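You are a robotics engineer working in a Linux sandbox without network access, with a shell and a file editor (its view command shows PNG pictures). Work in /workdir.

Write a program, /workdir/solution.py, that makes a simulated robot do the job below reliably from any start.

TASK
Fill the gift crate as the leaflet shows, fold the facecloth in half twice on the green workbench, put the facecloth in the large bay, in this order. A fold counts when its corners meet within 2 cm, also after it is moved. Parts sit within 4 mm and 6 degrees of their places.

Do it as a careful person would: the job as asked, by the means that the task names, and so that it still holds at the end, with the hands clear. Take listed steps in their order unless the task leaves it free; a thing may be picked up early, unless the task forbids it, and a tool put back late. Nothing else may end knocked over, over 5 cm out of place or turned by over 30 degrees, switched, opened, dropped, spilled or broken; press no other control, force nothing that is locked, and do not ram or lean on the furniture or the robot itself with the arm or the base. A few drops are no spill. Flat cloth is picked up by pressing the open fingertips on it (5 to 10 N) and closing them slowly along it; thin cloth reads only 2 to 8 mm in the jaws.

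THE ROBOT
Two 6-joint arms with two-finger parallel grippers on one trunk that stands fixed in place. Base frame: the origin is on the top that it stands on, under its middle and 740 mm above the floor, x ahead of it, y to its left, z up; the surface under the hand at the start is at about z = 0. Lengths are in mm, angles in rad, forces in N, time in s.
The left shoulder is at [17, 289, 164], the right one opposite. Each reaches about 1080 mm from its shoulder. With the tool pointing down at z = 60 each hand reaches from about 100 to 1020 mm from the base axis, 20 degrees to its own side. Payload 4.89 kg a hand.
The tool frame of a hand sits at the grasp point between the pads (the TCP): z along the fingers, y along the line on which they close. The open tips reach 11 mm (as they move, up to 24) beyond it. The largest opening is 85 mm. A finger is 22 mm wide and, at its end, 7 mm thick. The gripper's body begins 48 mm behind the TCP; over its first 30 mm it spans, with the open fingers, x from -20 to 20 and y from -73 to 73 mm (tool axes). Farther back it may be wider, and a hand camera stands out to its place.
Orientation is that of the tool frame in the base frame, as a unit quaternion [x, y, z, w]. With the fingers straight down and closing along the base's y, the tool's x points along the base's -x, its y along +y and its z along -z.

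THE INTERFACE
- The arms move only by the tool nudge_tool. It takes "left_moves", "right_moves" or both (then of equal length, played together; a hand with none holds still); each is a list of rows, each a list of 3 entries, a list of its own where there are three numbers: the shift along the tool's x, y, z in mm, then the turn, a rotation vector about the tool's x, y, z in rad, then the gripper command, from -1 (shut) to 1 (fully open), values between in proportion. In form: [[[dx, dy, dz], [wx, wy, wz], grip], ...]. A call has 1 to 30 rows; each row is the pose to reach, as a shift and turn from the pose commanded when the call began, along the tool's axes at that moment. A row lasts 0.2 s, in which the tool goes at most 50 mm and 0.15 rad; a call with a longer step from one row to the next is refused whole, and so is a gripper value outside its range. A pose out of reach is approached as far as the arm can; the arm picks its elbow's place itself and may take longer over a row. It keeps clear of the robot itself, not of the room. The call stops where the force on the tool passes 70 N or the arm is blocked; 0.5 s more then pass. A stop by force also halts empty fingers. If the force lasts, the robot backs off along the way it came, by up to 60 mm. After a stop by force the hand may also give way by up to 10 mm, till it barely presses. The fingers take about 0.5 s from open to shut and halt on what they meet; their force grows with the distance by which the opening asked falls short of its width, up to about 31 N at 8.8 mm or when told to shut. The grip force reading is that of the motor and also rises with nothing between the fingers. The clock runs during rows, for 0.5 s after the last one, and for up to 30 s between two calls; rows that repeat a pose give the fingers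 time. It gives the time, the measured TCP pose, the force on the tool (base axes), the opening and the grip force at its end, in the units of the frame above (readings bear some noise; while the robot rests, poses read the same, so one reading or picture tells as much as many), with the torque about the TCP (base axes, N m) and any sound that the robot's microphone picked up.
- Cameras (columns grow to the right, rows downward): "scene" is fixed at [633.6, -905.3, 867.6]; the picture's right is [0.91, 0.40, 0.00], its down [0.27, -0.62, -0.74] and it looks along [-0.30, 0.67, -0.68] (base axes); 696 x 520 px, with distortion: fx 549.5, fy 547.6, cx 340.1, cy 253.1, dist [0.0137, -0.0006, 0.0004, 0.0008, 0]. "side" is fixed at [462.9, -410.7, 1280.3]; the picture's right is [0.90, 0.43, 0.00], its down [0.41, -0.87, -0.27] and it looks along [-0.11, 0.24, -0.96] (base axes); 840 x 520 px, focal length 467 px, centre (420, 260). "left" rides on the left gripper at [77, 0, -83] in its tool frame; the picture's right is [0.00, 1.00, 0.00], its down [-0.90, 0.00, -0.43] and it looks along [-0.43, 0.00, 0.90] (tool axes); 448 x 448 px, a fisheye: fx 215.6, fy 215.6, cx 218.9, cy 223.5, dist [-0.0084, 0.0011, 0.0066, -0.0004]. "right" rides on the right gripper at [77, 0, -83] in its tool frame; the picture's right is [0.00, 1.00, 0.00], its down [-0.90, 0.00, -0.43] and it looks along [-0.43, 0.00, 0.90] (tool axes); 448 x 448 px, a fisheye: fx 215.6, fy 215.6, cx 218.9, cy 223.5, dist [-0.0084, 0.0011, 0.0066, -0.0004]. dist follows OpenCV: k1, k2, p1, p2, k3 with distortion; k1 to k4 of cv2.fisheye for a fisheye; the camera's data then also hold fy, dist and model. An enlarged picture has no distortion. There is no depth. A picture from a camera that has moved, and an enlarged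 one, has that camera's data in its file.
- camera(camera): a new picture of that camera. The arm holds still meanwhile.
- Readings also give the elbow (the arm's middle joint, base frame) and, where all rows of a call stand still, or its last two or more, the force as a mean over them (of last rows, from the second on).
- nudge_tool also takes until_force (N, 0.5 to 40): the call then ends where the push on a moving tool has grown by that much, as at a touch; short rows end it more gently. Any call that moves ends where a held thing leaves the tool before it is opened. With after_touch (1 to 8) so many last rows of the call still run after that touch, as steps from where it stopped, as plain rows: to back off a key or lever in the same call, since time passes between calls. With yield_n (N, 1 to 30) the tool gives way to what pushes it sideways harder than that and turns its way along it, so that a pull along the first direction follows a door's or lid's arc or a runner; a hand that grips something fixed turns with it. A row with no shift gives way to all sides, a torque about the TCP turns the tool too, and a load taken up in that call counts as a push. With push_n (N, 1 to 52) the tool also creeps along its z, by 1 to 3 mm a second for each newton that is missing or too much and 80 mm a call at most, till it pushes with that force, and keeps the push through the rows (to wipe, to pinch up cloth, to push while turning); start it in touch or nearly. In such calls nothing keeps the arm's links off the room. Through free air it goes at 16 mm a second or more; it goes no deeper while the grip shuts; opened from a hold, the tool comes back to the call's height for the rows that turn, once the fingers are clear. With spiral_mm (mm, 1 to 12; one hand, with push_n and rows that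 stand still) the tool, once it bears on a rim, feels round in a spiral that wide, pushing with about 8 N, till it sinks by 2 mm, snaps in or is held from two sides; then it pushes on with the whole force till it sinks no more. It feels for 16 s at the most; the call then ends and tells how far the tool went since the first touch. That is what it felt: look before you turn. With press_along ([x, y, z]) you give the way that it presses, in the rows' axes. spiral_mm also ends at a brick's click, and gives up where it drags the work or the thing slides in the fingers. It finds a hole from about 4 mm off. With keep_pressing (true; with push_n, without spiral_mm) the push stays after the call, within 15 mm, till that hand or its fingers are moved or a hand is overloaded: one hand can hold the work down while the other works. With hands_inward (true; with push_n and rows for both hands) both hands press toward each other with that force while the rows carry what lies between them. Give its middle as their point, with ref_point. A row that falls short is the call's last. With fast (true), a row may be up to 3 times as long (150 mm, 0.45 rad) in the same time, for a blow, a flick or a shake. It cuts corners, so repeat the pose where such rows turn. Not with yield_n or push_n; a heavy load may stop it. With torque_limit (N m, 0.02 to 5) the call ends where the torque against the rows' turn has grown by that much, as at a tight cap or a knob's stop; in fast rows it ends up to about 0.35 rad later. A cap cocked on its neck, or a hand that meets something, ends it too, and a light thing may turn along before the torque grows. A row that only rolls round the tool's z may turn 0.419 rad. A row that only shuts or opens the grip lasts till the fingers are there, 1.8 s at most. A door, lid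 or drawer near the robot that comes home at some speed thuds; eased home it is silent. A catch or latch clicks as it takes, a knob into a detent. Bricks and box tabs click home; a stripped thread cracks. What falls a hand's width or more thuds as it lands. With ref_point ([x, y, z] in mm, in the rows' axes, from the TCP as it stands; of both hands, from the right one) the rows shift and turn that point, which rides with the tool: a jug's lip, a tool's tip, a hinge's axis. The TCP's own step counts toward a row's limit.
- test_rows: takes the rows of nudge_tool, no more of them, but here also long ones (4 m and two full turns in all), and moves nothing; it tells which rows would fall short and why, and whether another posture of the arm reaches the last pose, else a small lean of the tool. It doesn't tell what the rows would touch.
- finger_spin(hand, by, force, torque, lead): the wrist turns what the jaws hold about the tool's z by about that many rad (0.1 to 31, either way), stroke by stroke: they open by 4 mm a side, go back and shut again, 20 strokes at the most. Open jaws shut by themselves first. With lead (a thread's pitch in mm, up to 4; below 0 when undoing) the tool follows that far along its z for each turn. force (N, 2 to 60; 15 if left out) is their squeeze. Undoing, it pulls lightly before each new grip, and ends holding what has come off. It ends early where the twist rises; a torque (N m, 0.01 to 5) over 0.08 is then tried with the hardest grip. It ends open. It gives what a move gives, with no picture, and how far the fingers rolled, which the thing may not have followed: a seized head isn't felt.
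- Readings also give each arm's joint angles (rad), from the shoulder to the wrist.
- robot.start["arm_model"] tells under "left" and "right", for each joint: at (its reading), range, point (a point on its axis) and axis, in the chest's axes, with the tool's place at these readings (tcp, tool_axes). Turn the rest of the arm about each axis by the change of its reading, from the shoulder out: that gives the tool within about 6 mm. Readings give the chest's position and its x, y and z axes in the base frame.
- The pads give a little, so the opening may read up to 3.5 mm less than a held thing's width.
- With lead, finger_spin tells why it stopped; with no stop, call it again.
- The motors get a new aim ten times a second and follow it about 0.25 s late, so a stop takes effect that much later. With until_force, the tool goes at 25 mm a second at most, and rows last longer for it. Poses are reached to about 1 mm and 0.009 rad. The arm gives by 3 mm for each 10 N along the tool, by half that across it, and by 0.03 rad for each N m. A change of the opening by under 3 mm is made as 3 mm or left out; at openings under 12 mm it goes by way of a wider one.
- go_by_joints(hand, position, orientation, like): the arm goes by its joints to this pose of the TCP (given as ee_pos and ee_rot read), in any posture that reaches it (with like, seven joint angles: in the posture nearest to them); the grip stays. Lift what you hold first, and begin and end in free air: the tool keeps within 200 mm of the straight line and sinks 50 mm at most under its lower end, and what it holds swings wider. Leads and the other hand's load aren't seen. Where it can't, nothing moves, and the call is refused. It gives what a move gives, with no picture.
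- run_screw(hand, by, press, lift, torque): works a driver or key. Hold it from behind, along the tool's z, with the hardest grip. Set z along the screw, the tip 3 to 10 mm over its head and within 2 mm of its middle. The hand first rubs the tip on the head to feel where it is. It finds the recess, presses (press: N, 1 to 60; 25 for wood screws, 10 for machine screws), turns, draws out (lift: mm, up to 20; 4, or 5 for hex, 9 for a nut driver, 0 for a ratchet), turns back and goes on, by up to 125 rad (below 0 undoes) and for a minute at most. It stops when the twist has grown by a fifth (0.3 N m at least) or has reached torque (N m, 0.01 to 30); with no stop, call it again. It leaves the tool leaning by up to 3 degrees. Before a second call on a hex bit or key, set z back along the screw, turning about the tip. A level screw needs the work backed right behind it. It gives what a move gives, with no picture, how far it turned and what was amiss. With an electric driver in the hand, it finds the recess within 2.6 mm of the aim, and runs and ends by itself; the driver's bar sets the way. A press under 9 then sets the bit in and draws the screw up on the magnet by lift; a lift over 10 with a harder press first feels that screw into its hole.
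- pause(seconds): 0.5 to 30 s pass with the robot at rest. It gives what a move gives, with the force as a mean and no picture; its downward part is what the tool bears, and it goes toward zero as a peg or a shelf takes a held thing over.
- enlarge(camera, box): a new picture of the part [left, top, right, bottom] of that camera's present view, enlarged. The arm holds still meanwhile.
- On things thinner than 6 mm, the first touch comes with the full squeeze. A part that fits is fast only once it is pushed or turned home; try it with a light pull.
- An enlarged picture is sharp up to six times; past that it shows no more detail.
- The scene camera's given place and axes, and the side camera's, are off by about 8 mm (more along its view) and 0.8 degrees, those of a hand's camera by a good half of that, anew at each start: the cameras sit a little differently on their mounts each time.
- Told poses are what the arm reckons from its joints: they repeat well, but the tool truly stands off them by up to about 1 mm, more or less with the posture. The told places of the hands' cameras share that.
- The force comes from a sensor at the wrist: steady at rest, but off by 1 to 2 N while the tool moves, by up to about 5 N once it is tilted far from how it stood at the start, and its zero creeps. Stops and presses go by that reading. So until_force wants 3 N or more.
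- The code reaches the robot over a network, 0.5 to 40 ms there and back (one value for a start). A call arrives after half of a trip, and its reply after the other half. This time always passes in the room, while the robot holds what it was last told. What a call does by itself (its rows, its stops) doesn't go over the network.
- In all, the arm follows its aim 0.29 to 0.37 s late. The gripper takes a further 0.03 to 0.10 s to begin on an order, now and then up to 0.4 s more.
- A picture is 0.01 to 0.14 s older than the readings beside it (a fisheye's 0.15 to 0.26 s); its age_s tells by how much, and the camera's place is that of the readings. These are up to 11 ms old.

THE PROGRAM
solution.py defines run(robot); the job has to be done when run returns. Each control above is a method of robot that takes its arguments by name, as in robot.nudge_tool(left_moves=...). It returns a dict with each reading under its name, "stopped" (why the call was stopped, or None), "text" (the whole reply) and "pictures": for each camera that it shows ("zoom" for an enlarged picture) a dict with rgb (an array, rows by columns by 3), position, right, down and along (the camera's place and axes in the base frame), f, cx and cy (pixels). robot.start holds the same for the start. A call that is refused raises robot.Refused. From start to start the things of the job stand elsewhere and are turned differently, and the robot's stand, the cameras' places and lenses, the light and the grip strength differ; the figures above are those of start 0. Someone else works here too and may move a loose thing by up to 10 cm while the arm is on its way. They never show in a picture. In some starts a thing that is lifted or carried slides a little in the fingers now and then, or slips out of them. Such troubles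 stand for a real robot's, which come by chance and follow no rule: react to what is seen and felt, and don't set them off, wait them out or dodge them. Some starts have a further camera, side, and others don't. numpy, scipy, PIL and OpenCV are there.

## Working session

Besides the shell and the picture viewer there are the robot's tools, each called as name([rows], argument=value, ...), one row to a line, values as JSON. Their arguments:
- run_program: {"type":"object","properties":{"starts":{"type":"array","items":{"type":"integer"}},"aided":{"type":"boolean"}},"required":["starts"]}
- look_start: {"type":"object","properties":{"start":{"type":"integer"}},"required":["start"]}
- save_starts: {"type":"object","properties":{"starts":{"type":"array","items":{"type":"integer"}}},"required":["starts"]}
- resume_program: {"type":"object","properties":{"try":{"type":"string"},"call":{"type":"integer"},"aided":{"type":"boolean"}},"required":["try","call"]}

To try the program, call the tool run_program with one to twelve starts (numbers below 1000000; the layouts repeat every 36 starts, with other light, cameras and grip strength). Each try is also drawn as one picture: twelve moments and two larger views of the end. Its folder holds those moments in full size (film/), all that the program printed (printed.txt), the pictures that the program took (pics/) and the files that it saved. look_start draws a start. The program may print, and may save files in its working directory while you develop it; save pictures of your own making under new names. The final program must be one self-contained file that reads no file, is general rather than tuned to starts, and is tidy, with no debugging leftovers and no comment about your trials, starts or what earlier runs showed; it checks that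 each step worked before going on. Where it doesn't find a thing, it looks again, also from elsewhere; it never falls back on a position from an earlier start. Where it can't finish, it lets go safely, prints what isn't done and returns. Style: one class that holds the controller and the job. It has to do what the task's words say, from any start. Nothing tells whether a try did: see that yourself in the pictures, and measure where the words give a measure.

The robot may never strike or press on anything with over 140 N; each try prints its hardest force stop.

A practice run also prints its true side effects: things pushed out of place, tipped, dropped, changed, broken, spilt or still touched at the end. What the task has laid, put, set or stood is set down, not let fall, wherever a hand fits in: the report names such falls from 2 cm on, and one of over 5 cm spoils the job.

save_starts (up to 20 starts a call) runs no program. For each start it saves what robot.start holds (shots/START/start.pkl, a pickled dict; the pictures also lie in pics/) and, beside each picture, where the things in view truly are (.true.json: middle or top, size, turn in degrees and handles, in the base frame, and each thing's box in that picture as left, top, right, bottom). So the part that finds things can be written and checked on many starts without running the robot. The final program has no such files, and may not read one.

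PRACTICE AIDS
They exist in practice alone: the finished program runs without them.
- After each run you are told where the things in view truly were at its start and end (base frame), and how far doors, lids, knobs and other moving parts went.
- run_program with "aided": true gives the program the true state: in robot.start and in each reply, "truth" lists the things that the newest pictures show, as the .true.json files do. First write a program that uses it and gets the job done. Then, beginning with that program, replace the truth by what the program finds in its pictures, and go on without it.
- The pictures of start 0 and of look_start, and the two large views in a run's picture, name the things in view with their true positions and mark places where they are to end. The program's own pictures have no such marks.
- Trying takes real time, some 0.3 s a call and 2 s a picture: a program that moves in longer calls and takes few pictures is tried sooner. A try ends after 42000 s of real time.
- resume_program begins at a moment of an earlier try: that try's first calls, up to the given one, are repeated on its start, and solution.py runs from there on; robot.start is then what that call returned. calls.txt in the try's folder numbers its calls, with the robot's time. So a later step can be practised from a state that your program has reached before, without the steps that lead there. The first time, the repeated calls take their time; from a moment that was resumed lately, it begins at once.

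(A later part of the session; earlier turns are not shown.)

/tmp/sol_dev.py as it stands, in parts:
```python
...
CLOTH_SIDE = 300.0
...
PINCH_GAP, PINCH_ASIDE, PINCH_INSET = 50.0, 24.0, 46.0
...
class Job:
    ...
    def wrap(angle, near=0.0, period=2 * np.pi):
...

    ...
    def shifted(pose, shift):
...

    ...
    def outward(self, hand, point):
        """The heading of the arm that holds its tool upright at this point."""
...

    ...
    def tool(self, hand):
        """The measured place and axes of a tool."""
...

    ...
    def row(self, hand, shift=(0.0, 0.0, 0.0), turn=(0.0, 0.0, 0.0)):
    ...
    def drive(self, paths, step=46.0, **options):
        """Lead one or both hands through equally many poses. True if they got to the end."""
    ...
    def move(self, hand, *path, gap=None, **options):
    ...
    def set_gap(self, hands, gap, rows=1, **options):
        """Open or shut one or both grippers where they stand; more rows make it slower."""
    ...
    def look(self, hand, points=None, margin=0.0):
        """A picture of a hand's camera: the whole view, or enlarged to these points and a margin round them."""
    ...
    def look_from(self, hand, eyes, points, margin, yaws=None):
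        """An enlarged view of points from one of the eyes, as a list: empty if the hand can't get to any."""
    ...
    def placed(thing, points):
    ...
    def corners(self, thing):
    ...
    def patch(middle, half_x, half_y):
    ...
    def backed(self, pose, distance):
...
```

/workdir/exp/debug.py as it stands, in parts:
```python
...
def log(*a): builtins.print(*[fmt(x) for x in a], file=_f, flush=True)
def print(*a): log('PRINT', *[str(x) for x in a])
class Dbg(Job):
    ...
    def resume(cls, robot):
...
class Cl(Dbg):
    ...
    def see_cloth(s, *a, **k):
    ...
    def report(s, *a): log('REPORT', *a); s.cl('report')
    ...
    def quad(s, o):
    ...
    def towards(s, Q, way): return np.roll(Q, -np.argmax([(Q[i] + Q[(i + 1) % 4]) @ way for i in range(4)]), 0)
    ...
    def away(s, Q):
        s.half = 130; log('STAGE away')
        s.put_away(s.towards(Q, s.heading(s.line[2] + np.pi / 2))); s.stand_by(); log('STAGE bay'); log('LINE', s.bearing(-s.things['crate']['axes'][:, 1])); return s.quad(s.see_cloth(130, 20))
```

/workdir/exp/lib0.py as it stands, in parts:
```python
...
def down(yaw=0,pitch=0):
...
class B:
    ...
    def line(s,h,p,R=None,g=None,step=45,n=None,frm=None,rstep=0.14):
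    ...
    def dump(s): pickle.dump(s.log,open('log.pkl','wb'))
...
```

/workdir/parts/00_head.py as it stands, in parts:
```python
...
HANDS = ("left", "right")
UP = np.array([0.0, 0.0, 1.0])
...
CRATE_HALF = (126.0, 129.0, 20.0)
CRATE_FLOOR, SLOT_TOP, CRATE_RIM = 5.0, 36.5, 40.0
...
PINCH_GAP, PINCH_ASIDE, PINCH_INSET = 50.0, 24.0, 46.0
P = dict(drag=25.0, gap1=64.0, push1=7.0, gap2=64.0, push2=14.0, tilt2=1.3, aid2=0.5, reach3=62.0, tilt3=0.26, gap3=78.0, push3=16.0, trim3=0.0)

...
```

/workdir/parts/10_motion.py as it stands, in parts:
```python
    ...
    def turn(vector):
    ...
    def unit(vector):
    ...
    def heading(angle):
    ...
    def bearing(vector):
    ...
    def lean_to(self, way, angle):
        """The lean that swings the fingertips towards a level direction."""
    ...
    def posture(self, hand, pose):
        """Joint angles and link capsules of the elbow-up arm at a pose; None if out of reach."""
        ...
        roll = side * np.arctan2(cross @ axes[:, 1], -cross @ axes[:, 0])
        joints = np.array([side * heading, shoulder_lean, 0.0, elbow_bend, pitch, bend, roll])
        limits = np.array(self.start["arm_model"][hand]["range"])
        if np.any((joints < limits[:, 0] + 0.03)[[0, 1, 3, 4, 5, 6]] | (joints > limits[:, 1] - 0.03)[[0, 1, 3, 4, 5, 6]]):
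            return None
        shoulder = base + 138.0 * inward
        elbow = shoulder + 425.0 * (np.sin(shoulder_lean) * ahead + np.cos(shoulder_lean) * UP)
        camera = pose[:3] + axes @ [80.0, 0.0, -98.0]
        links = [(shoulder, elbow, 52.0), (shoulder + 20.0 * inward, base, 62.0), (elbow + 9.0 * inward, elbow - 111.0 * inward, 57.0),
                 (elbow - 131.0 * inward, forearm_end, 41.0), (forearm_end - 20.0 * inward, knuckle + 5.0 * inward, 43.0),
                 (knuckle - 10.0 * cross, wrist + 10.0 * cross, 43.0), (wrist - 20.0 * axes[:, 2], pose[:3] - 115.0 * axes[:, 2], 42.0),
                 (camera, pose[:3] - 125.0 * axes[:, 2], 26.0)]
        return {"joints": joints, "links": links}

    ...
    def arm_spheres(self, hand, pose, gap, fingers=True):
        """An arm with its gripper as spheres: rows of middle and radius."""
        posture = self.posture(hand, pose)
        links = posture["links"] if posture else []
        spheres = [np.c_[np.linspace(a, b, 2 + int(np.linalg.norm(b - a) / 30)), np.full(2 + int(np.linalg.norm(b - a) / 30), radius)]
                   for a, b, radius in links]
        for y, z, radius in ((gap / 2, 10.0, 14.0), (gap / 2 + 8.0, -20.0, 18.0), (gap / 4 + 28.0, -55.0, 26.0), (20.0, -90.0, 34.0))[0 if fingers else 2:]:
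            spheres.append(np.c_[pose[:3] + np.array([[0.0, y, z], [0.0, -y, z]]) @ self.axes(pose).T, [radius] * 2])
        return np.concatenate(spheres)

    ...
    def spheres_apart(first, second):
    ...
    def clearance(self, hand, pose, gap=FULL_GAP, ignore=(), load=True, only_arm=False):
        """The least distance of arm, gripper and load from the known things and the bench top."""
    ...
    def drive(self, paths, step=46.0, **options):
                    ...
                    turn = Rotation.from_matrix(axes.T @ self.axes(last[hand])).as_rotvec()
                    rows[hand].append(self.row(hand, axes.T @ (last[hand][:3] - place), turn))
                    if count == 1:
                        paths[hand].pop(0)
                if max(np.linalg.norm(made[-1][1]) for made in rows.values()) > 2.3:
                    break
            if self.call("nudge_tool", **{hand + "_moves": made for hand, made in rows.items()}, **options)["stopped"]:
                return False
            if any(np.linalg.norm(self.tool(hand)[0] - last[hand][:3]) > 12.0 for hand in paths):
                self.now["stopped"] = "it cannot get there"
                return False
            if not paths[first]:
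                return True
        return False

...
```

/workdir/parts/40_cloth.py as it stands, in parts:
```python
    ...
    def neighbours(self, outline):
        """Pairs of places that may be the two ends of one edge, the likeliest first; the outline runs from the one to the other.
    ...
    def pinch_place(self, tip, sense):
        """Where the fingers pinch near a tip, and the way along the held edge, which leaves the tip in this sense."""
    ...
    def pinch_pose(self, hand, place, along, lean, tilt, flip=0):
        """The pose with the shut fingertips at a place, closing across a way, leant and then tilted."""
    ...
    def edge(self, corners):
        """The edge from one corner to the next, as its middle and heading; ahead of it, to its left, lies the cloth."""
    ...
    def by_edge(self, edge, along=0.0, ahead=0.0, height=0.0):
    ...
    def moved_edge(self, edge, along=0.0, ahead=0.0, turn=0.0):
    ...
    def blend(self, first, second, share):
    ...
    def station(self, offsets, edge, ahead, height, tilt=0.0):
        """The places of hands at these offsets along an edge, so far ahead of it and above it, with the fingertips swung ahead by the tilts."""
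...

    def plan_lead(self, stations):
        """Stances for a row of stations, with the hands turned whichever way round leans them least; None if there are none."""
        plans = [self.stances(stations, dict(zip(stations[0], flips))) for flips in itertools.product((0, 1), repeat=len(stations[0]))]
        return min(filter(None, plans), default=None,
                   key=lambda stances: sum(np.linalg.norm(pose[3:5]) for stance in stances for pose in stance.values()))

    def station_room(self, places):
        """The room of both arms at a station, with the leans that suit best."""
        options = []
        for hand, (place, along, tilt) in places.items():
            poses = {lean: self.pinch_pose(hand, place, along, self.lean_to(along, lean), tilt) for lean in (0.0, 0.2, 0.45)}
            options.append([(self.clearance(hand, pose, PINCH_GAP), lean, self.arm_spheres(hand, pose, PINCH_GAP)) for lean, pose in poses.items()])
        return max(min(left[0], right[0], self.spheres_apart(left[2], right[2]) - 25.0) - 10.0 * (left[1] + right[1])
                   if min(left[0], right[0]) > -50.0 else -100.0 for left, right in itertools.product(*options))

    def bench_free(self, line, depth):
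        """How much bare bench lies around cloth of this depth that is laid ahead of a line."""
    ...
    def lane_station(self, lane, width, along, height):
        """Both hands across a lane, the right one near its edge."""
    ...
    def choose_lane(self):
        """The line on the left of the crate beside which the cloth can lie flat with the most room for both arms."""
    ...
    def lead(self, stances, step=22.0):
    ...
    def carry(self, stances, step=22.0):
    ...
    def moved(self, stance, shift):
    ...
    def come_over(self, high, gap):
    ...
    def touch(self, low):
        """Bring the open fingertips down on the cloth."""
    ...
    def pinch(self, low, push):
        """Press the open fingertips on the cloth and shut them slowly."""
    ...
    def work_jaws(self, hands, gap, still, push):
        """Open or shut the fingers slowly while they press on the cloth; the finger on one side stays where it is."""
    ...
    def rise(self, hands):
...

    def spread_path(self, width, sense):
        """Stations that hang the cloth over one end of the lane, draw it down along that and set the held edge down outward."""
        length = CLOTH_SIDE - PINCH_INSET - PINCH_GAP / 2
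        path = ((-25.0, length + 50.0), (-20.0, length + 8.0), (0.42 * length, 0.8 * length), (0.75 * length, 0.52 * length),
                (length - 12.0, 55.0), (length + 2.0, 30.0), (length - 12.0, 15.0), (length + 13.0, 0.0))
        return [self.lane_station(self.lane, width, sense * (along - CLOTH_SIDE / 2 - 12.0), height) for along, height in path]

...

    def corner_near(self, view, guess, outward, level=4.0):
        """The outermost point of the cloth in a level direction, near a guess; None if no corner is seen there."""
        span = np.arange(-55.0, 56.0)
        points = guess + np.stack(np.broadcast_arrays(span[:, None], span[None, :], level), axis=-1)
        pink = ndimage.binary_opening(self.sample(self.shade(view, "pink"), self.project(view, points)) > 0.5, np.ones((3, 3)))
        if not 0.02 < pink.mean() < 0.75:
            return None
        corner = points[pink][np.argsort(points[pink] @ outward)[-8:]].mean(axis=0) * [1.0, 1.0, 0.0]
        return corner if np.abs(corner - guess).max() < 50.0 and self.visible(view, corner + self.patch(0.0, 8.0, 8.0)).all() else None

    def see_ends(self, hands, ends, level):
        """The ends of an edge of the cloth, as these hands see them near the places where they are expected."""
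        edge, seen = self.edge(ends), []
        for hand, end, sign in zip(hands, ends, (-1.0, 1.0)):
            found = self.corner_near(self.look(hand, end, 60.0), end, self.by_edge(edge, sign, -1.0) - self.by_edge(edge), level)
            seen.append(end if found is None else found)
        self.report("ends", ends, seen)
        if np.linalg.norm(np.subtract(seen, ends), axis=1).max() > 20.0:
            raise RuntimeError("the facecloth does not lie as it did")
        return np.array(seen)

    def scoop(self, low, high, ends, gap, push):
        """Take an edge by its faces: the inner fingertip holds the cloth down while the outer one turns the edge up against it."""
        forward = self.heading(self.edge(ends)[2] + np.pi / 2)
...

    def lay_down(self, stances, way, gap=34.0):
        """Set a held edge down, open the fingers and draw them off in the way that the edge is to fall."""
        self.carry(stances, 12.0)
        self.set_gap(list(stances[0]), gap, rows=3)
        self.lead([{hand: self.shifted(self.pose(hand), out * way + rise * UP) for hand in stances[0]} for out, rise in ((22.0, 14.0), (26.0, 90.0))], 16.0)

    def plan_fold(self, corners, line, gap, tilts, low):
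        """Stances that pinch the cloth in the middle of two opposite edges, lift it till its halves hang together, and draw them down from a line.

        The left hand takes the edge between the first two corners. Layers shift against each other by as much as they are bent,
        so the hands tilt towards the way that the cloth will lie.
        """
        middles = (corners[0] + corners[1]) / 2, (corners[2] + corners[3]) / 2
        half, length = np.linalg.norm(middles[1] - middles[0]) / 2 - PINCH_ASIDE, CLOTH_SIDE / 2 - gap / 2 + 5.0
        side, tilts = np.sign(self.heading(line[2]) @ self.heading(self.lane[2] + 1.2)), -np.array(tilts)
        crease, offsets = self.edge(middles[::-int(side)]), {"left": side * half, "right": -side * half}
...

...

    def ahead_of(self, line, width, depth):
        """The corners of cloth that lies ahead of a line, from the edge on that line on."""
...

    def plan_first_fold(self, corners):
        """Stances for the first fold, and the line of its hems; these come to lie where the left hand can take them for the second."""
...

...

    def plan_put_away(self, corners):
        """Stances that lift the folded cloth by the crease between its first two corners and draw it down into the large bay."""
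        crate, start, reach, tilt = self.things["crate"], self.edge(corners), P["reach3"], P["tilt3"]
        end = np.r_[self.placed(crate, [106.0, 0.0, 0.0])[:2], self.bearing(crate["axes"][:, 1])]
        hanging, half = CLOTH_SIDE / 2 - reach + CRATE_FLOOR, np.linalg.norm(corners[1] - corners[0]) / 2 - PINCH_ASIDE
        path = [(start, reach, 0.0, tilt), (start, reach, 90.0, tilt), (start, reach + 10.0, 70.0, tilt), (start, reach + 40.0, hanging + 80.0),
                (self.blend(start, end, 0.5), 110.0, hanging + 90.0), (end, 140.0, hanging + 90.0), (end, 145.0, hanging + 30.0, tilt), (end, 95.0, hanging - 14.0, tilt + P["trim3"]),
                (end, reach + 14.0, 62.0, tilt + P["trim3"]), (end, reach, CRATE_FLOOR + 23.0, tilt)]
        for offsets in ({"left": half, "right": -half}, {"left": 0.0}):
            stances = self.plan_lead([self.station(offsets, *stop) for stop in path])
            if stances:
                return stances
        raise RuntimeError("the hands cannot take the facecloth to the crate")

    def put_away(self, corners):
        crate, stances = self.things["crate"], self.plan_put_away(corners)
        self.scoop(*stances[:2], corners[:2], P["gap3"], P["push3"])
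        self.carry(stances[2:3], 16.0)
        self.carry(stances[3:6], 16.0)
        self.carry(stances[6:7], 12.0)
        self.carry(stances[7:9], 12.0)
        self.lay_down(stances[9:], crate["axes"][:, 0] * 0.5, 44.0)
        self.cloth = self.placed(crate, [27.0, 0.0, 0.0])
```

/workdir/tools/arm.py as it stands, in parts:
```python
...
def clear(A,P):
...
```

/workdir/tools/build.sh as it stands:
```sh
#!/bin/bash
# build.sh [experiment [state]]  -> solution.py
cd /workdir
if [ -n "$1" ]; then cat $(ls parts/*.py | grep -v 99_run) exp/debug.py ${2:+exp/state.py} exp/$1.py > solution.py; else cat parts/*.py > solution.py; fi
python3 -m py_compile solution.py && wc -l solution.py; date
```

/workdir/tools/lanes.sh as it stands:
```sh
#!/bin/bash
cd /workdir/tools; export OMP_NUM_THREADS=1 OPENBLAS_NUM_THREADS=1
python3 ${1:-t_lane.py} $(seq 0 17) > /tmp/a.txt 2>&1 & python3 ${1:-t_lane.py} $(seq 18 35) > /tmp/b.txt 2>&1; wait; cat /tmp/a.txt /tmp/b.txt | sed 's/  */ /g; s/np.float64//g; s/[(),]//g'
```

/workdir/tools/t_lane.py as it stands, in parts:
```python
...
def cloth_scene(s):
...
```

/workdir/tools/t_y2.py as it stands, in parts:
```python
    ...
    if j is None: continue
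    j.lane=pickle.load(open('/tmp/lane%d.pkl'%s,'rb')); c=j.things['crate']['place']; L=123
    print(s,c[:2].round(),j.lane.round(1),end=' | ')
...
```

```bash
cd /workdir; cp parts/40_cloth.py exp/40_cloth_040.txt; python3 - <<'EOF'
import re
p='parts/40_cloth.py'; s=open(p).read()
a=s.index('    def plan_put_away(self, corners):')
s=s[:a]+'''    def plan_put_away(self, corners):
        """Stances that take the folded cloth by the crease between its first two corners and trail it over the left wall into the large bay."""
        crate, start, reach, tilt = self.things["crate"], self.edge(corners), P["reach3"], P["tilt3"]
        wall = np.r_[self.placed(crate, [27.0, CRATE_HALF[1], 0.0])[:2], self.bearing(crate["axes"][:, 0])]
        start = self.moved_edge(start, 0.0, reach)
        entry = self.moved_edge(wall, 0.0, 65.0)
        path = [(start, 0.0, 0.0), (start, 0.0, 90.0), (start, -8.0, 28.0), (self.blend(start, entry, 0.5), 0.0, 30.0), (entry, 0.0, 36.0),
                (wall, 30.0, 64.0), (wall, -20.0, 66.0), (wall, -65.0, P["mid3"]), (wall, -105.0, P["end3"]), (wall, -145.0, CRATE_FLOOR + 23.0)]
        for hand in HANDS:
            for stances in self.steady_leads([self.station({hand: 0.0}, *stop, tilt) for stop in path]):
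                return stances
        raise RuntimeError("the hands cannot take the facecloth to the crate")

    def put_away(self, corners):
        crate, stances = self.things["crate"], self.plan_put_away(corners)
        self.scoop(*stances[:2], corners[:2], P["gap3"], P["push3"])
        self.carry(stances[2:5], 14.0)
        self.carry(stances[5:6], 12.0)
        self.carry(stances[6:7], 12.0)
        self.carry(stances[7:8], 12.0)
        self.carry(stances[8:9], 12.0)
        self.lay_down(stances[9:], -crate["axes"][:, 1] * 0.5, 44.0)
        self.cloth = self.placed(crate, [27.0, 0.0, 0.0])
'''
s=s.replace('''    def station_room(self, places):''','''    def course(self, hand, stations, lean, flip):
        """One hand's poses at a row of stations with one lean throughout, and its arm all along the way; None unless that is clear."""
        poses = [self.pinch_pose(hand, place, along, self.lean_to(along, lean), tilt, flip) for place, along, tilt in (places[hand] for places in stations)]
        way = poses[::-1] + [pose + share * (after - pose) for pose, after in zip(poses, poses[1:]) for share in (1 / 3, 2 / 3)]
        if np.abs(np.diff(poses, axis=0)[:, 5]).max() > np.pi or not all(self.clearance(hand, pose, PINCH_GAP - 8.0) > 4.0 for pose in way):
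            return None
        return {"hand": hand, "lean": lean, "poses": poses, "arms": [self.arm_spheres(hand, pose, PINCH_GAP) for pose in way]}

    def steady_leads(self, stations):
        """Rows of stances for a row of stations in which each hand keeps its lean, the least leant first."""
        options = []
        for hand in list(stations[0])[::-1]:
            courses = (self.course(hand, stations, lean, flip) for lean in (0.0, 0.15, -0.15, 0.3, -0.3, 0.45, -0.45, 0.6, -0.6) for flip in (0, 1))
            options.insert(0, list(filter(None, courses)))
            if not options[0]:
                return
        for choice in sorted(itertools.product(*options), key=lambda choice: sum(course["lean"]**2 for course in choice)):
            if len(choice) < 2 or all(self.spheres_apart(*arms) > 26.0 for arms in zip(choice[0]["arms"], choice[1]["arms"])):
                yield [{course["hand"]: course["poses"][number] for course in choice} for number in range(len(stations))]

    def station_room(self, places):''')
open(p,'w').write(s)
p='parts/00_head.py'; s=open(p).read()
s=s.replace('push2=14.0','push2=7.0').replace('gap2=64.0','gap2=78.0').replace('trim3=0.0','mid3=52.0, end3=36.0')
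open(p,'w').write(s)
p='parts/10_motion.py'; s=open(p).read()
s=s.replace('links = [(shoulder, elbow, 52.0)','links = [(shoulder, elbow, 59.0)')
s=s.replace('''        links = posture["links"] if posture else []
''','''        links = [(a, b, radius + (0.0 if number else 15.0)) for number, (a, b, radius) in enumerate(posture["links"] if posture else [])]
''')
s=s.replace('last[hand][:3]) > 12.0','last[hand][:3]) > 16.0')
open(p,'w').write(s)
EOF
cat > exp/c16.py <<'EOF'

def side_views(s, Q, tag):
    # corner stack: the tail corner on the left of the lay direction
    e = s.edge(Q); c = Q[3] if False else min(Q[2:], key=lambda q: -q @ s.heading(e[2])); out = s.unit(s.heading(e[2]) + s.heading(e[2] + np.pi / 2))
    for a, h, r in ((0.0, 110, 150), (0.7, 110, 150), (-0.7, 110, 150)):
        eyes = [c + s.turn(UP * (a + b)) @ out * r + UP * (h + u) for u in (0, 40, 80) for b in (0, .2, -.2)]
        v = s.look_from('left', eyes, s.patch(c + UP * 10, 30, 30), 10.0)
        if v: cv2.imwrite('side_%s_%d.jpg' % (tag, s.n), v[0]['rgb'][:, :, ::-1]); log('SIDE', s.n, v[0]['place'] - c)
def run(robot):
    s = Cl.resume(robot); s.scene = s.scene
    try:
        s.snaps = True; Q = s.quad(s.see_cloth(130, 15)); Q = s.towards(Q, s.heading(s.line[2] + np.pi / 2)); side_views(s, Q, 'bench')
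        s.away(Q)
    except Exception: log(traceback.format_exc())
    log('END', s.calls, s.now['time_s'])
EOF
sed -i "s/log('LINE', s.bearing(-s.things\['crate'\]\['axes'\]\[:, 1\]))/log('LINE', s.bearing(-s.things['crate']['axes'][:, 0]))/" exp/debug.py
ls runs/040_start12/state* runs/040_start0/state* runs/040_start17/state* | tr '\n' ' '; python3 tools/res.py 040_start12 175; tools/build.sh c16 state
```

```text
runs/040_start0/state000.pkl runs/040_start0/state003.pkl runs/040_start0/state014.pkl runs/040_start0/state017.pkl runs/040_start0/state034.pkl runs/040_start0/state051.pkl runs/040_start0/state075.pkl runs/040_start0/state102.pkl runs/040_start0/state129.pkl runs/040_start0/state153.pkl runs/040_start12/state000.pkl runs/040_start12/state003.pkl runs/040_start12/state014.pkl runs/040_start12/state017.pkl runs/040_start12/state034.pkl runs/040_start12/state051.pkl runs/040_start12/state075.pkl runs/040_start12/state098.pkl runs/040_start12/state121.pkl runs/040_start12/state148.pkl runs/040_start12/state175.pkl runs/040_start12/state200.pkl runs/040_start17/state000.pkl runs/040_start17/state003.pkl runs/040_start17/state014.pkl runs/040_start17/state017.pkl runs/040_start17/state034.pkl runs/040_start17/state052.pkl runs/040_start17/state075.pkl runs/040_start17/state102.pkl runs/040_start17/state129.pkl runs/040_start17/state156.pkl 2020 solution.py
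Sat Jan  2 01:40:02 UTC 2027
```

resume_program(try="040_start12", call=175, aided=true)

```text
start 12: the program ran to its end; ended at 390 s after 30 calls; force stops 0; side effects: none; picture: runs/041_start12/film.png
truly, at the start (base frame, mm): pine gift crate middle [494.0, -37.0, 20.0], turned 90.0 degrees; long divider middle [666.0, -150.0, 18.0], turned 87.0 degrees; short divider middle [599.0, -290.0, 26.0], turned 90.0 degrees; short divider middle [533.0, -290.0, 26.0], turned 90.0 degrees; short divider middle [467.0, -290.0, 26.0], turned 90.0 degrees; short divider middle [401.0, -290.0, 26.0], turned 90.0 degrees; pink serum bottle middle [271.0, -334.0, 42.0], turned -158.0 degrees; teal toner flask middle [483.0, -362.0, 56.0], turned -149.0 degrees; orange sun lotion bottle middle [497.0, -503.0, 43.0], turned 52.0 degrees; purple night cream jar middle [222.0, -421.0, 28.0], turned -55.0 degrees; blue cleanser bottle middle [550.0, -360.0, 47.0], turned -180.0 degrees; facecloth middle [453.0, 342.0, 25.0], its own corners [[407.0, 288.0, 3.0], [499.0, 324.0, 3.0], [508.0, 479.0, 3.0], [377.0, 290.0, 3.0]], 28% lying open; green workbench top [300.0, 30.0, 0.0], turned 90.0 degrees; large bay top [521.0, -37.0, 5.0], turned 90.0 degrees; board of gift parts middle [500.0, -330.0, 8.0], turned 90.0 degrees; gift set leaflet middle [197.0, -71.0, 133.0], turned 88.0 degrees
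truly, at the end (base frame, mm): pine gift crate middle [494.0, -37.0, 20.0], turned 90.0 degrees; long divider middle [666.0, -150.0, 18.0], turned 87.0 degrees; short divider middle [599.0, -290.0, 26.0], turned 90.0 degrees; short divider middle [533.0, -290.0, 26.0], turned 90.0 degrees; short divider middle [467.0, -290.0, 26.0], turned 90.0 degrees; short divider middle [401.0, -290.0, 26.0], turned 90.0 degrees; pink serum bottle middle [271.0, -334.0, 42.0], turned -158.0 degrees; teal toner flask middle [483.0, -362.0, 56.0], turned -149.0 degrees; orange sun lotion bottle middle [497.0, -503.0, 43.0], turned 52.0 degrees; purple night cream jar middle [222.0, -421.0, 28.0], turned -55.0 degrees; blue cleanser bottle middle [550.0, -360.0, 47.0], turned -180.0 degrees; facecloth middle [519.0, -32.0, 18.0], its own corners [[582.0, 31.0, 8.0], [590.0, 40.0, 29.0], [582.0, 52.0, 20.0], [580.0, 46.0, 14.0]], 26% lying open; green workbench top [300.0, 30.0, 0.0], turned 90.0 degrees; large bay top [521.0, -37.0, 5.0], turned 90.0 degrees; gift set leaflet middle [197.0, -71.0, 133.0], turned 88.0 degrees; board of gift parts middle [500.0, -330.0, 8.0], turned 90.0 degrees
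```

```bash
cd /workdir; grep "CLOTH\|SIDE\|Error\|jaws\|STOP" runs/041_start12/log.txt | cut -c1-150; ls runs/041_start12; rm -f view/a.png; python3 tools/mont.py view/a.png 3 0.8 runs/041_start12/side_*.jpg
```

```text
CLOTH see v1 call 177 t 350.2 [[357,344,3],[348,348,25],[335,342,14],[341,339,8]] 0.26 38.0
SIDE 2 [5.53, 150.96, 110.3]
CLOTH report v4 call 183 t 363.8 [[357,344,3],[348,348,25],[335,342,14],[341,339,8]] 0.26 38.0
 STOP 185  the force on the tool changed by as much as was a [463.6, 263.9, 23.6, 0.03, 0.26, -1.7] [0.5, -0.7, 0.9]
  jaws 186 [426.2, 268.8, 31.2, 0.03, 0.26, -1.7] [3.4, -2.1, 15.7] 14.8
CLOTH snap jaws v4 call 187 t 371.0 [[347,342,3],[338,343,25],[325,339,14],[331,337,8]] 0.21 48.0
CLOTH snap lead v4 call 189 t 375.2 [[572,243,3],[572,254,24],[563,265,14],[563,258,8]] 0.21 69.0
CLOTH snap lead v4 call 191 t 376.9 [[582,185,3],[584,202,21],[576,210,8],[575,201,4]] 0.18 104.0
CLOTH snap lead v4 call 193 t 378.6 [[584,136,3],[586,155,20],[579,161,6],[578,153,3]] 0.19 106.0
CLOTH snap lead v4 call 195 t 380.1 [[587,100,46],[597,101,67],[589,112,62],[585,111,55]] 0.2 92.0
CLOTH snap lead v4 call 197 t 381.6 [[583,67,8],[589,76,39],[583,83,33],[580,81,19]] 0.21 76.0
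CLOTH snap lead v4 call 199 t 383.1 [[581,30,8],[588,42,29],[581,51,20],[579,46,14]] 0.21 68.0
CLOTH snap open v4 call 201 t 384.5 [[582,31,8],[589,42,29],[582,52,20],[580,46,14]] 0.24 62.0
CLOTH see v5 call 205 t 390.4 [[582,31,8],[590,40,29],[582,52,20],[580,46,14]] 0.26 43.0
calls.txt
film
film.png
log.txt
pics
printed.txt
side_bench_2.jpg
snap33_jaws.jpg
snap34_lead.jpg
snap35_lead.jpg
snap36_lead.jpg
snap37_lead.jpg
snap38_lead.jpg
snap39_lead.jpg
snap40_open.jpg
solution.py
state177.pkl
state205.pkl
v001.pkl
v002.pkl
v003.pkl
v004.pkl
v005.pkl
```

View /workdir/view/a.png

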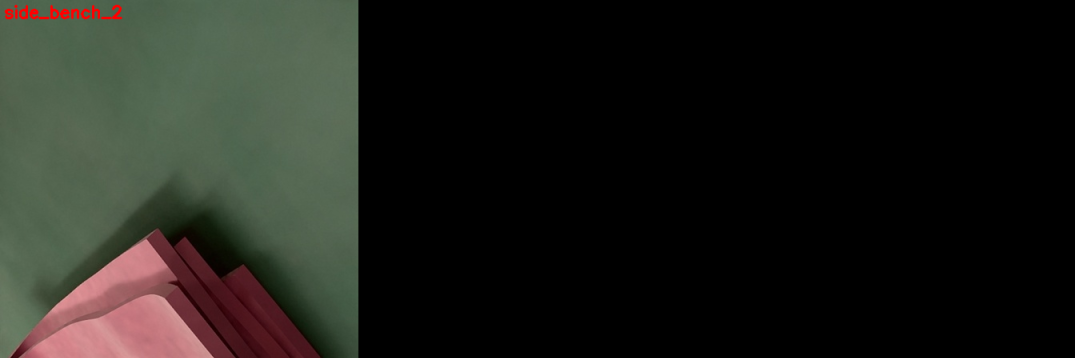

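```bash
cd /workdir
python3 - <<'EOF'
p='parts/40_cloth.py'; s=open(p).read()
def between(a,b,new):
    global s
    i=s.index(a); j=s.index(b,i); s=s[:i]+new+s[j:]
between('    def plan_lead(self, stations):','    def course(self','''    def plan_lead(self, stations, holding=False):
        """Stances for a row of stations, with the hands turned as they hold the cloth or else so that they lean least; None if there are none."""
        plans = filter(None, (self.stances(stations, dict(zip(HANDS, flips))) for flips in itertools.product((0, 1), repeat=2)))
        plans = [plan for plan in plans if not holding or all(abs(pose[5] - self.pose(hand)[5]) < 1.5 for hand, pose in plan[0].items())]
        return min(plans, default=None, key=lambda plan: sum(np.linalg.norm(pose[3:5]) for stance in plan for pose in stance.values()))

    def in_reach(self, stances):
        """Whether the robot itself finds that its hands can go through these stances from where they stand."""
        moves = {}
        for hand in stances[0]:
            place, axes = self.tool(hand)
            moves[hand + "_moves"] = [self.row(hand, axes.T @ (stance[hand][:3] - place), Rotation.from_matrix(axes.T @ self.axes(stance[hand])).as_rotvec())
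                                      for stance in stances]
        try:
            return "every row is in reach" in self.robot.test_rows(**moves)["text"]
        except self.robot.Refused:
            return False

    def begin_lead(self, plans, gap):
        """Bring the open hands over the start of the first of these plans that the robot can follow, and give that plan."""
        for plan in itertools.islice(plans, 6):
            self.come_over(plan["stances"][1], gap)
            if self.in_reach(plan["stances"]):
                return plan
        raise RuntimeError("the hands cannot take the facecloth where it lies")

''')
between('    def spread_path(self','    def corner_near(self','''    def spread_path(self, width, sense, shorter=0.0):
        """Stations that hang the cloth over one end of the lane, draw it down along that and set the held edge down outward."""
        length = CLOTH_SIDE - PINCH_INSET - PINCH_GAP / 2
        path = ((shorter - 25.0, length + 50.0), (shorter - 20.0, length + 8.0), (0.42 * length + shorter / 2, 0.8 * length), (0.75 * length, 0.52 * length),
                (length - 12.0, 55.0), (length + 2.0, 30.0), (length - 12.0, 15.0), (length + 13.0, 0.0))
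        return [self.lane_station(self.lane, width, sense * (along - CLOTH_SIDE / 2 - 12.0), height) for along, height in path]

    def spread_plans(self, outline):
        """Plans to lift the cloth by what seems an edge and to hang it over the lane, from where it can be drawn down."""
        wide = CLOTH_SIDE - 2 * PINCH_ASIDE
        for first, second in self.neighbours(outline)[:5]:
            places = (self.pinch_place(first, 1), self.pinch_place(second, -1))
            width, sense = np.linalg.norm(places[0][0] - places[1][0]), int(np.copysign(1, (places[1][0] - places[0][0]) @ self.heading(self.lane[2] + np.pi / 2)))
            grips = dict(zip(HANDS[::-sense], places))
            start = [{hand: (grips[hand][0] + UP * height, grips[hand][1], np.zeros(2)) for hand in HANDS} for height in (0.0, 90.0)]
            for along, shorter in ((0.0, 0.0), (70.0, 50.0)) if self.plan_lead(start) else ():
                hanging = [self.lane_station(self.lane, apart, along, wide + 30.0) for apart in (width, wide)]
                stances = self.plan_lead(start + hanging + self.spread_path(wide, sense, shorter))
                if stances:
                    yield {"stances": stances, "sense": sense, "along": along, "width": width}
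                    break

    def spread(self, outline):
        """Lift the cloth by what seems an edge, pull that straight, draw the cloth down in the lane and smooth the pinched pleats out."""
        plan = self.begin_lead(self.spread_plans(outline), PINCH_GAP)
        self.pinch(plan["stances"][0], 7.0)
        self.carry(plan["stances"][1:2])
        self.carry(plan["stances"][2:3])
        across, pose, wide = self.heading(self.lane[2] + np.pi / 2), self.pose("left"), CLOTH_SIDE - 2 * PINCH_ASIDE
        self.move("left", self.shifted(pose, (wide + 45.0 - plan["width"]) * across), step=5.0, until_force=4.0)
        width = plan["width"] + (self.pose("left") - pose)[:3] @ across - 6.0
        hanging = [self.lane_station(self.lane, width, plan["along"], wide + 30.0)]
        plans = (self.plan_lead(hanging + self.spread_path(width, plan["sense"], shorter), holding=True) for shorter in (0.0, 30.0, 60.0, 100.0))
        stances = next((stances for stances in plans if stances and self.in_reach(stances[:-1])), None)
        if stances is None:
            raise RuntimeError("the hands cannot draw the facecloth down")
        self.lead(stances[:-3])
        self.lead(stances[-3:-1], 10.0)
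        forward = plan["sense"] * self.heading(self.lane[2])
        self.work_jaws(HANDS, PINCH_GAP + 2.0, -forward, 7.0)
        self.drive({hand: [self.shifted(self.pose(hand), 25.0 * forward)] for hand in HANDS}, step=7.0, push_n=4.0)
        self.rise(HANDS)
        self.cloth = self.by_edge(self.lane, 0.0, CLOTH_SIDE / 2)

''')
between('    def see_ends(self','    def lay_down(self','''    def see_ends(self, hands, ends, level):
        """How far the ends of an edge of the cloth lie from where they are expected, as these hands see them."""
        edge, shifts = self.edge(ends), []
        for hand, end, sign in zip(hands, ends, (-1.0, 1.0)):
            found = self.corner_near(self.look(hand, end, 60.0), end, self.by_edge(edge, sign, -1.0) - self.by_edge(edge), level)
            shifts += [] if found is None else [found - end]
        self.report("ends", ends, shifts)
        if not shifts or np.linalg.norm(shifts, axis=1).min() > 16.0:
            self.cloth = None
            raise RuntimeError("the facecloth does not lie as it did")
        return np.mean([shift for shift in shifts if np.linalg.norm(shift) <= 16.0], axis=0)

''')
between('    def plan_fold(self','    def ahead_of(self','''    def landing(self, length):
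        """How far ahead of their line the hands go with hanging cloth of this length, how high, and how much of their tilt they keep."""
        return ((-15.0, length + 45.0, 1.3), (-10.0, length + 12.0, 1.3), (0.42 * length, 0.8 * length, 1.3), (0.8 * length, 66.0, 1.3), (length + 2.0, 26.0, 0.8))

    def fold_plans(self, corners, line, gap, tilts):
        """Plans to pinch the cloth in the middle of two opposite edges, lift it till its halves hang together, and draw them down from a line.

        The left hand takes the edge between the first two corners. Layers shift against each other by as much as they are bent,
        so the hands tilt towards the way that the cloth will lie.
        """
        middles = (corners[0] + corners[1]) / 2, (corners[2] + corners[3]) / 2
        half, length = np.linalg.norm(middles[1] - middles[0]) / 2 - PINCH_ASIDE, CLOTH_SIDE / 2 - gap / 2 + 5.0
        side, tilts = np.sign(self.heading(line[2]) @ self.heading(self.lane[2] + 1.2)), np.array(tilts)
        crease, offsets = self.edge(middles[::-int(side)]), {"left": side * half, "right": -side * half}
        path = [(crease, 0.0, 0.0), (crease, 0.0, 90.0), (crease, 0.0, length + 35.0), (self.blend(crease, line, 0.5), 0.0, length + 45.0, -tilts / 2)]
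        path += [(line, ahead, height, -np.minimum(tilts, most)) for ahead, height, most in self.landing(length)]
        for stances in itertools.islice(self.steady_leads([self.station(offsets, *stop) for stop in path]), 2):
            yield {"stances": stances, "line": line, "offsets": offsets, "tilts": tilts, "crease": crease}

    def fold(self, corners, plans, gap, level):
        """Fold the cloth in half by the first plan that will do; gives the line along which its ends lie."""
        plan, low = self.begin_lead(plans, gap), {}
        stances = plan["stances"]
        for hand, ends in zip(HANDS, (corners[:2], corners[2:])):
            low[hand] = self.shifted(stances[0][hand], self.see_ends((hand, hand), ends, level))
        self.pinch(low, 7.0)
        self.carry([self.moved(low, UP * 90.0)], 16.0)
        self.carry(stances[2:3], 16.0)
        self.carry(stances[3:5], 16.0)
        self.land(plan, level)
        self.set_gap(HANDS, 22.0 + 2.5 * level, rows=3)
        self.lead([{hand: self.shifted(self.backed(self.pose(hand), back), UP * rise) for hand in HANDS} for back, rise in ((35.0, 0.0), (45.0, 70.0))], 16.0)
        self.cloth = self.by_edge(plan["line"], 0.0, CLOTH_SIDE / 4)
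        return plan["line"]

    def land(self, plan, level):
        self.carry(plan["stances"][5:], 14.0)

''')
between('    def plan_first_fold(self','    def plan_put_away(self','''    def first_folds(self, corners):
        """Plans for the first fold; its hems come to lie where the left hand can take them for the second."""
        for tilt, along, turn in itertools.product((0.8, 0.6, 0.4), (50.0, 10.0), (0.4, 0.8, 0.0)):
            lines = (self.moved_edge(self.moved_edge(self.lane, along, ahead, np.pi / 2 + turn), 0.0, -CLOTH_SIDE / 4) for ahead in range(150, 260, 10))
            for line in itertools.islice((line for line in lines if self.bench_free(line, CLOTH_SIDE / 2) > 14.0), 1):
                plans = list(self.fold_plans(corners, line, P["gap1"], (tilt, tilt)))
                if plans and any(self.second_folds(self.ahead_of(line, CLOTH_SIDE, CLOTH_SIDE / 2))):
                    yield from plans

    def second_folds(self, corners):
        """Plans for the second fold. Only the tilt of the hand at the hems bears on the corners."""
        for tilts, along, turn in itertools.product(((1.3, 0.5), (1.3, 0.0), (1.1, 0.0), (0.8, 0.0)), (-110.0, -60.0, -150.0), (0.0, 0.4)):
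            yield from self.fold_plans(corners, self.moved_edge(self.lane, along, 110.0, turn - np.pi / 2), P["gap2"], tilts)

''')
i=s.index('    def plan_put_away(self'); s=s[:i]+'''    def put_away_plans(self, corners):
        """Plans to take the folded cloth by the crease between its first two corners and trail it over the left wall into the large bay."""
        crate, start = self.things["crate"], self.moved_edge(self.edge(corners), 0.0, P["reach3"])
        wall = np.r_[self.placed(crate, [27.0, CRATE_HALF[1], 0.0])[:2], self.bearing(crate["axes"][:, 0])]
        entry, open_place = self.moved_edge(wall, 0.0, 65.0), self.moved_edge(start, 0.0, -P["gap3"] / 2)
        path = [(open_place, 0.0, 0.0), (open_place, 0.0, 90.0), (start, -8.0, 28.0), (self.blend(start, entry, 0.5), 0.0, 30.0), (entry, 0.0, 36.0),
                (wall, 30.0, 64.0), (wall, -20.0, 66.0), (wall, -65.0, 52.0), (wall, -105.0, 36.0), (wall, -145.0, CRATE_FLOOR + 23.0)]
        for hand in HANDS:
            stations = [self.station({hand: 0.0}, *stop, P["tilt3"]) for stop in path]
            yield from ({"stances": stances} for stances in itertools.islice(self.steady_leads(stations), 3))

    def put_away(self, corners):
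        """The inner fingertip holds the folded cloth down while the outer one turns its crease up against it; then it is trailed into the bay."""
        stances = self.begin_lead(self.put_away_plans(corners), P["gap3"])["stances"]
        hand, = stances[0]
        self.see_ends((hand, hand), corners[:2], 15.0)
        self.touch(stances[0])
        self.work_jaws([hand], 0.0, self.heading(self.edge(corners)[2] + np.pi / 2), P["push3"])
        self.carry(stances[2:5], 14.0)
        self.carry(stances[5:9], 12.0)
        self.lay_down(stances[9:], -self.things["crate"]["axes"][:, 1] * 0.5, 44.0)
        self.cloth = self.placed(self.things["crate"], [27.0, 0.0, 0.0])
'''
open(p,'w').write(s)
EOF
cat > tools/t_lane2.py <<'EOF'
from t_lane import *
import pickle,os
def info(j,p):
    return [tuple(p['tilts']),'lean',*[round(float(np.linalg.norm(q[3:5])),2) for q in p['stances'][0].values()]]
for s in map(int,sys.argv[1:]):
    j=cloth_scene(s)
    if j is None: continue
    t0=time.time(); j.lane=j.choose_lane(); pickle.dump(j.lane,open('/tmp/lane%d.pkl'%s,'wb')); out=[]
    for sense in (1,-1):
        out.append(next((sh for sh in (0,30,60,100) if j.plan_lead([j.lane_station(j.lane,252,sense*104,h) for h in (0,90)]+j.spread_path(252,sense,sh))),'NO'))
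    F=np.roll(j.ahead_of(j.lane,300,300),-2,0); t1=time.time(); r=next(j.first_folds(F),None); t2=time.time()
    if r:
        out+=['f1',*info(j,r),round(j.wrap(r['line'][2]-j.lane[2]-np.pi/2),1)]; r2=next(j.second_folds(j.ahead_of(r['line'],300,150)))
        out+=['f2',*info(j,r2),round(j.wrap(r2['line'][2]-j.lane[2]+np.pi/2),1)]
        st=next(j.put_away_plans(np.roll(j.ahead_of(r2['line'],146,146),-2,0)),None); out+=['away',st and list(st['stances'][0])[0]]
    print(s,j.lane.round(1),*out,'%.0f %.0f'%(t1-t0,t2-t1),flush=True)
EOF
tools/build.sh; time tools/lanes.sh t_lane2.py
```

```text
1895 solution.py
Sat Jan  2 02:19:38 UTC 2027
0 [440. 145. -0.2] 0 0 f1 0.6 0.6 lean 0.3 0.15 0.4 f2 1.3 0.5 lean 0.3 0.3 0.0 away left 4 3
1 [440. 246. -0.4] 0 0 f1 0.6 0.6 lean 0.3 0.0 0.8 f2 1.3 0.5 lean 0.3 0.3 0.0 away left 5 2
2 [400. 174. -0.4] 0 0 f1 0.6 0.6 lean 0.6 0.3 0.4 f2 1.3 0.5 lean 0.3 0.3 0.0 away left 4 2
3 [400. 161. -0.6] 0 0 f1 0.6 0.6 lean 0.15 0.3 0.4 f2 1.3 0.5 lean 0.3 0.3 0.0 away left 5 3
4 [460. 263. -0.2] 0 0 f1 0.6 0.6 lean 0.45 0.0 0.4 f2 1.3 0.5 lean 0.3 0.45 0.0 away left 5 1
8 [440. 139. 0.] 0 0 f1 0.6 0.6 lean 0.45 0.0 0.4 f2 1.3 0.5 lean 0.3 0.15 0.0 away left 6 3
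9 [440. 202. -0.2] 0 0 f1 0.8 0.8 lean 0.3 0.15 0.8 f2 1.3 0.5 lean 0.15 0.3 0.0 away left 4 1
10 [420. 231. -0.6] NO 0 f1 0.6 0.6 lean 0.3 0.15 0.8 f2 1.3 0.5 lean 0.3 0.3 0.0 away left 4 2
11 [400. 122. -0.2] 0 0 f1 0.8 0.8 lean 0.3 0.15 0.8 f2 1.3 0.5 lean 0.15 0.3 0.0 away left 4 2
12 [420. 158. -0.2] 0 0 f1 0.6 0.6 lean 0.45 0.0 0.4 f2 1.3 0.5 lean 0.3 0.3 0.0 away left 4 2
14 [420. 154. -0.2] 0 0 f1 0.6 0.6 lean 0.45 0.0 0.4 f2 1.3 0.5 lean 0.3 0.3 0.0 away left 4 2
15 [460. 226. -0.2] 0 0 f1 0.8 0.8 lean 0.45 0.0 0.4 f2 1.3 0.5 lean 0.3 0.3 0.0 away left 6 1
16 [440. 218. -0.4] 0 0 f1 0.8 0.8 lean 0.3 0.0 0.8 f2 1.3 0.5 lean 0.3 0.15 0.0 away left 6 2
17 [420. 98. -0.4] 0 0 f1 0.8 0.8 lean 0.0 0.0 0.0 f2 1.3 0.5 lean 0.3 0.45 0.0 away left 6 2
18 [460. 222. -0.2] 0 0 f1 0.8 0.8 lean 0.3 0.15 0.8 f2 1.3 0.5 lean 0.15 0.3 0.0 away left 6 1
19 [460. 218. -0.2] 0 0 f1 0.8 0.8 lean 0.3 0.15 0.8 f2 1.3 0.5 lean 0.15 0.3 0.0 away left 6 1
22 [420. 180. -0.4] 0 0 f1 0.6 0.6 lean 0.45 0.3 0.4 f2 1.3 0.5 lean 0.3 0.3 0.0 away left 6 3
23 [440. 235. -0.2] 0 0 f1 0.6 0.6 lean 0.6 0.0 0.4 f2 1.3 0.5 lean 0.3 0.3 0.0 away left 4 2
24 [480. 165. 0.] 0 0 f1 0.8 0.8 lean 0.6 0.15 0.0 f2 1.3 0.5 lean 0.3 0.3 0.0 away left 6 2
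25 [420. 151. -0.2] 0 0 f1 0.6 0.6 lean 0.45 0.0 0.4 f2 1.3 0.5 lean 0.3 0.3 0.0 away left 4 3
26 [400. 170. -0.6] 0 0 f1 0.6 0.6 lean 0.15 0.3 0.4 f2 1.3 0.5 lean 0.3 0.3 0.0 away left 5 3
28 [440. 230. -0.4] 0 0 f1 0.6 0.6 lean 0.3 0.0 0.8 f2 1.3 0.5 lean 0.3 0.15 0.0 away left 5 2
29 [420. 117. -0.2] 0 0 f1 0.8 0.8 lean 0.3 0.15 0.8 f2 1.3 0.5 lean 0.15 0.3 0.0 away left 6 2
30 [400. 130. -0.4] 0 0 f1 0.6 0.6 lean 0.3 0.0 0.8 f2 1.3 0.5 lean 0.15 0.3 0.0 away left 4 4
31 [420. 236. -0.4] 0 0 f1 0.6 0.6 lean 0.3 0.3 0.4 f2 1.3 0.5 lean 0.3 0.3 0.0 away left 5 2
33 [420. 125. -0.2] 0 0 f1 0.8 0.8 lean 0.3 0.0 0.8 f2 1.3 0.5 lean 0.15 0.3 0.0 away left 6 2
34 [460. 189. -0.2] 0 0 f1 0.6 0.6 lean 0.3 0.0 0.4 f2 1.3 0.5 lean 0.3 0.3 0.0 away left 6 2
35 [460. 206. -0.2] 0 0 f1 0.8 0.8 lean 0.45 0.0 0.4 f2 1.3 0.5 lean 0.3 0.3 0.0 away left 6 1
real	2m10.866s
user	4m4.453s
sys	0m0.377s
```

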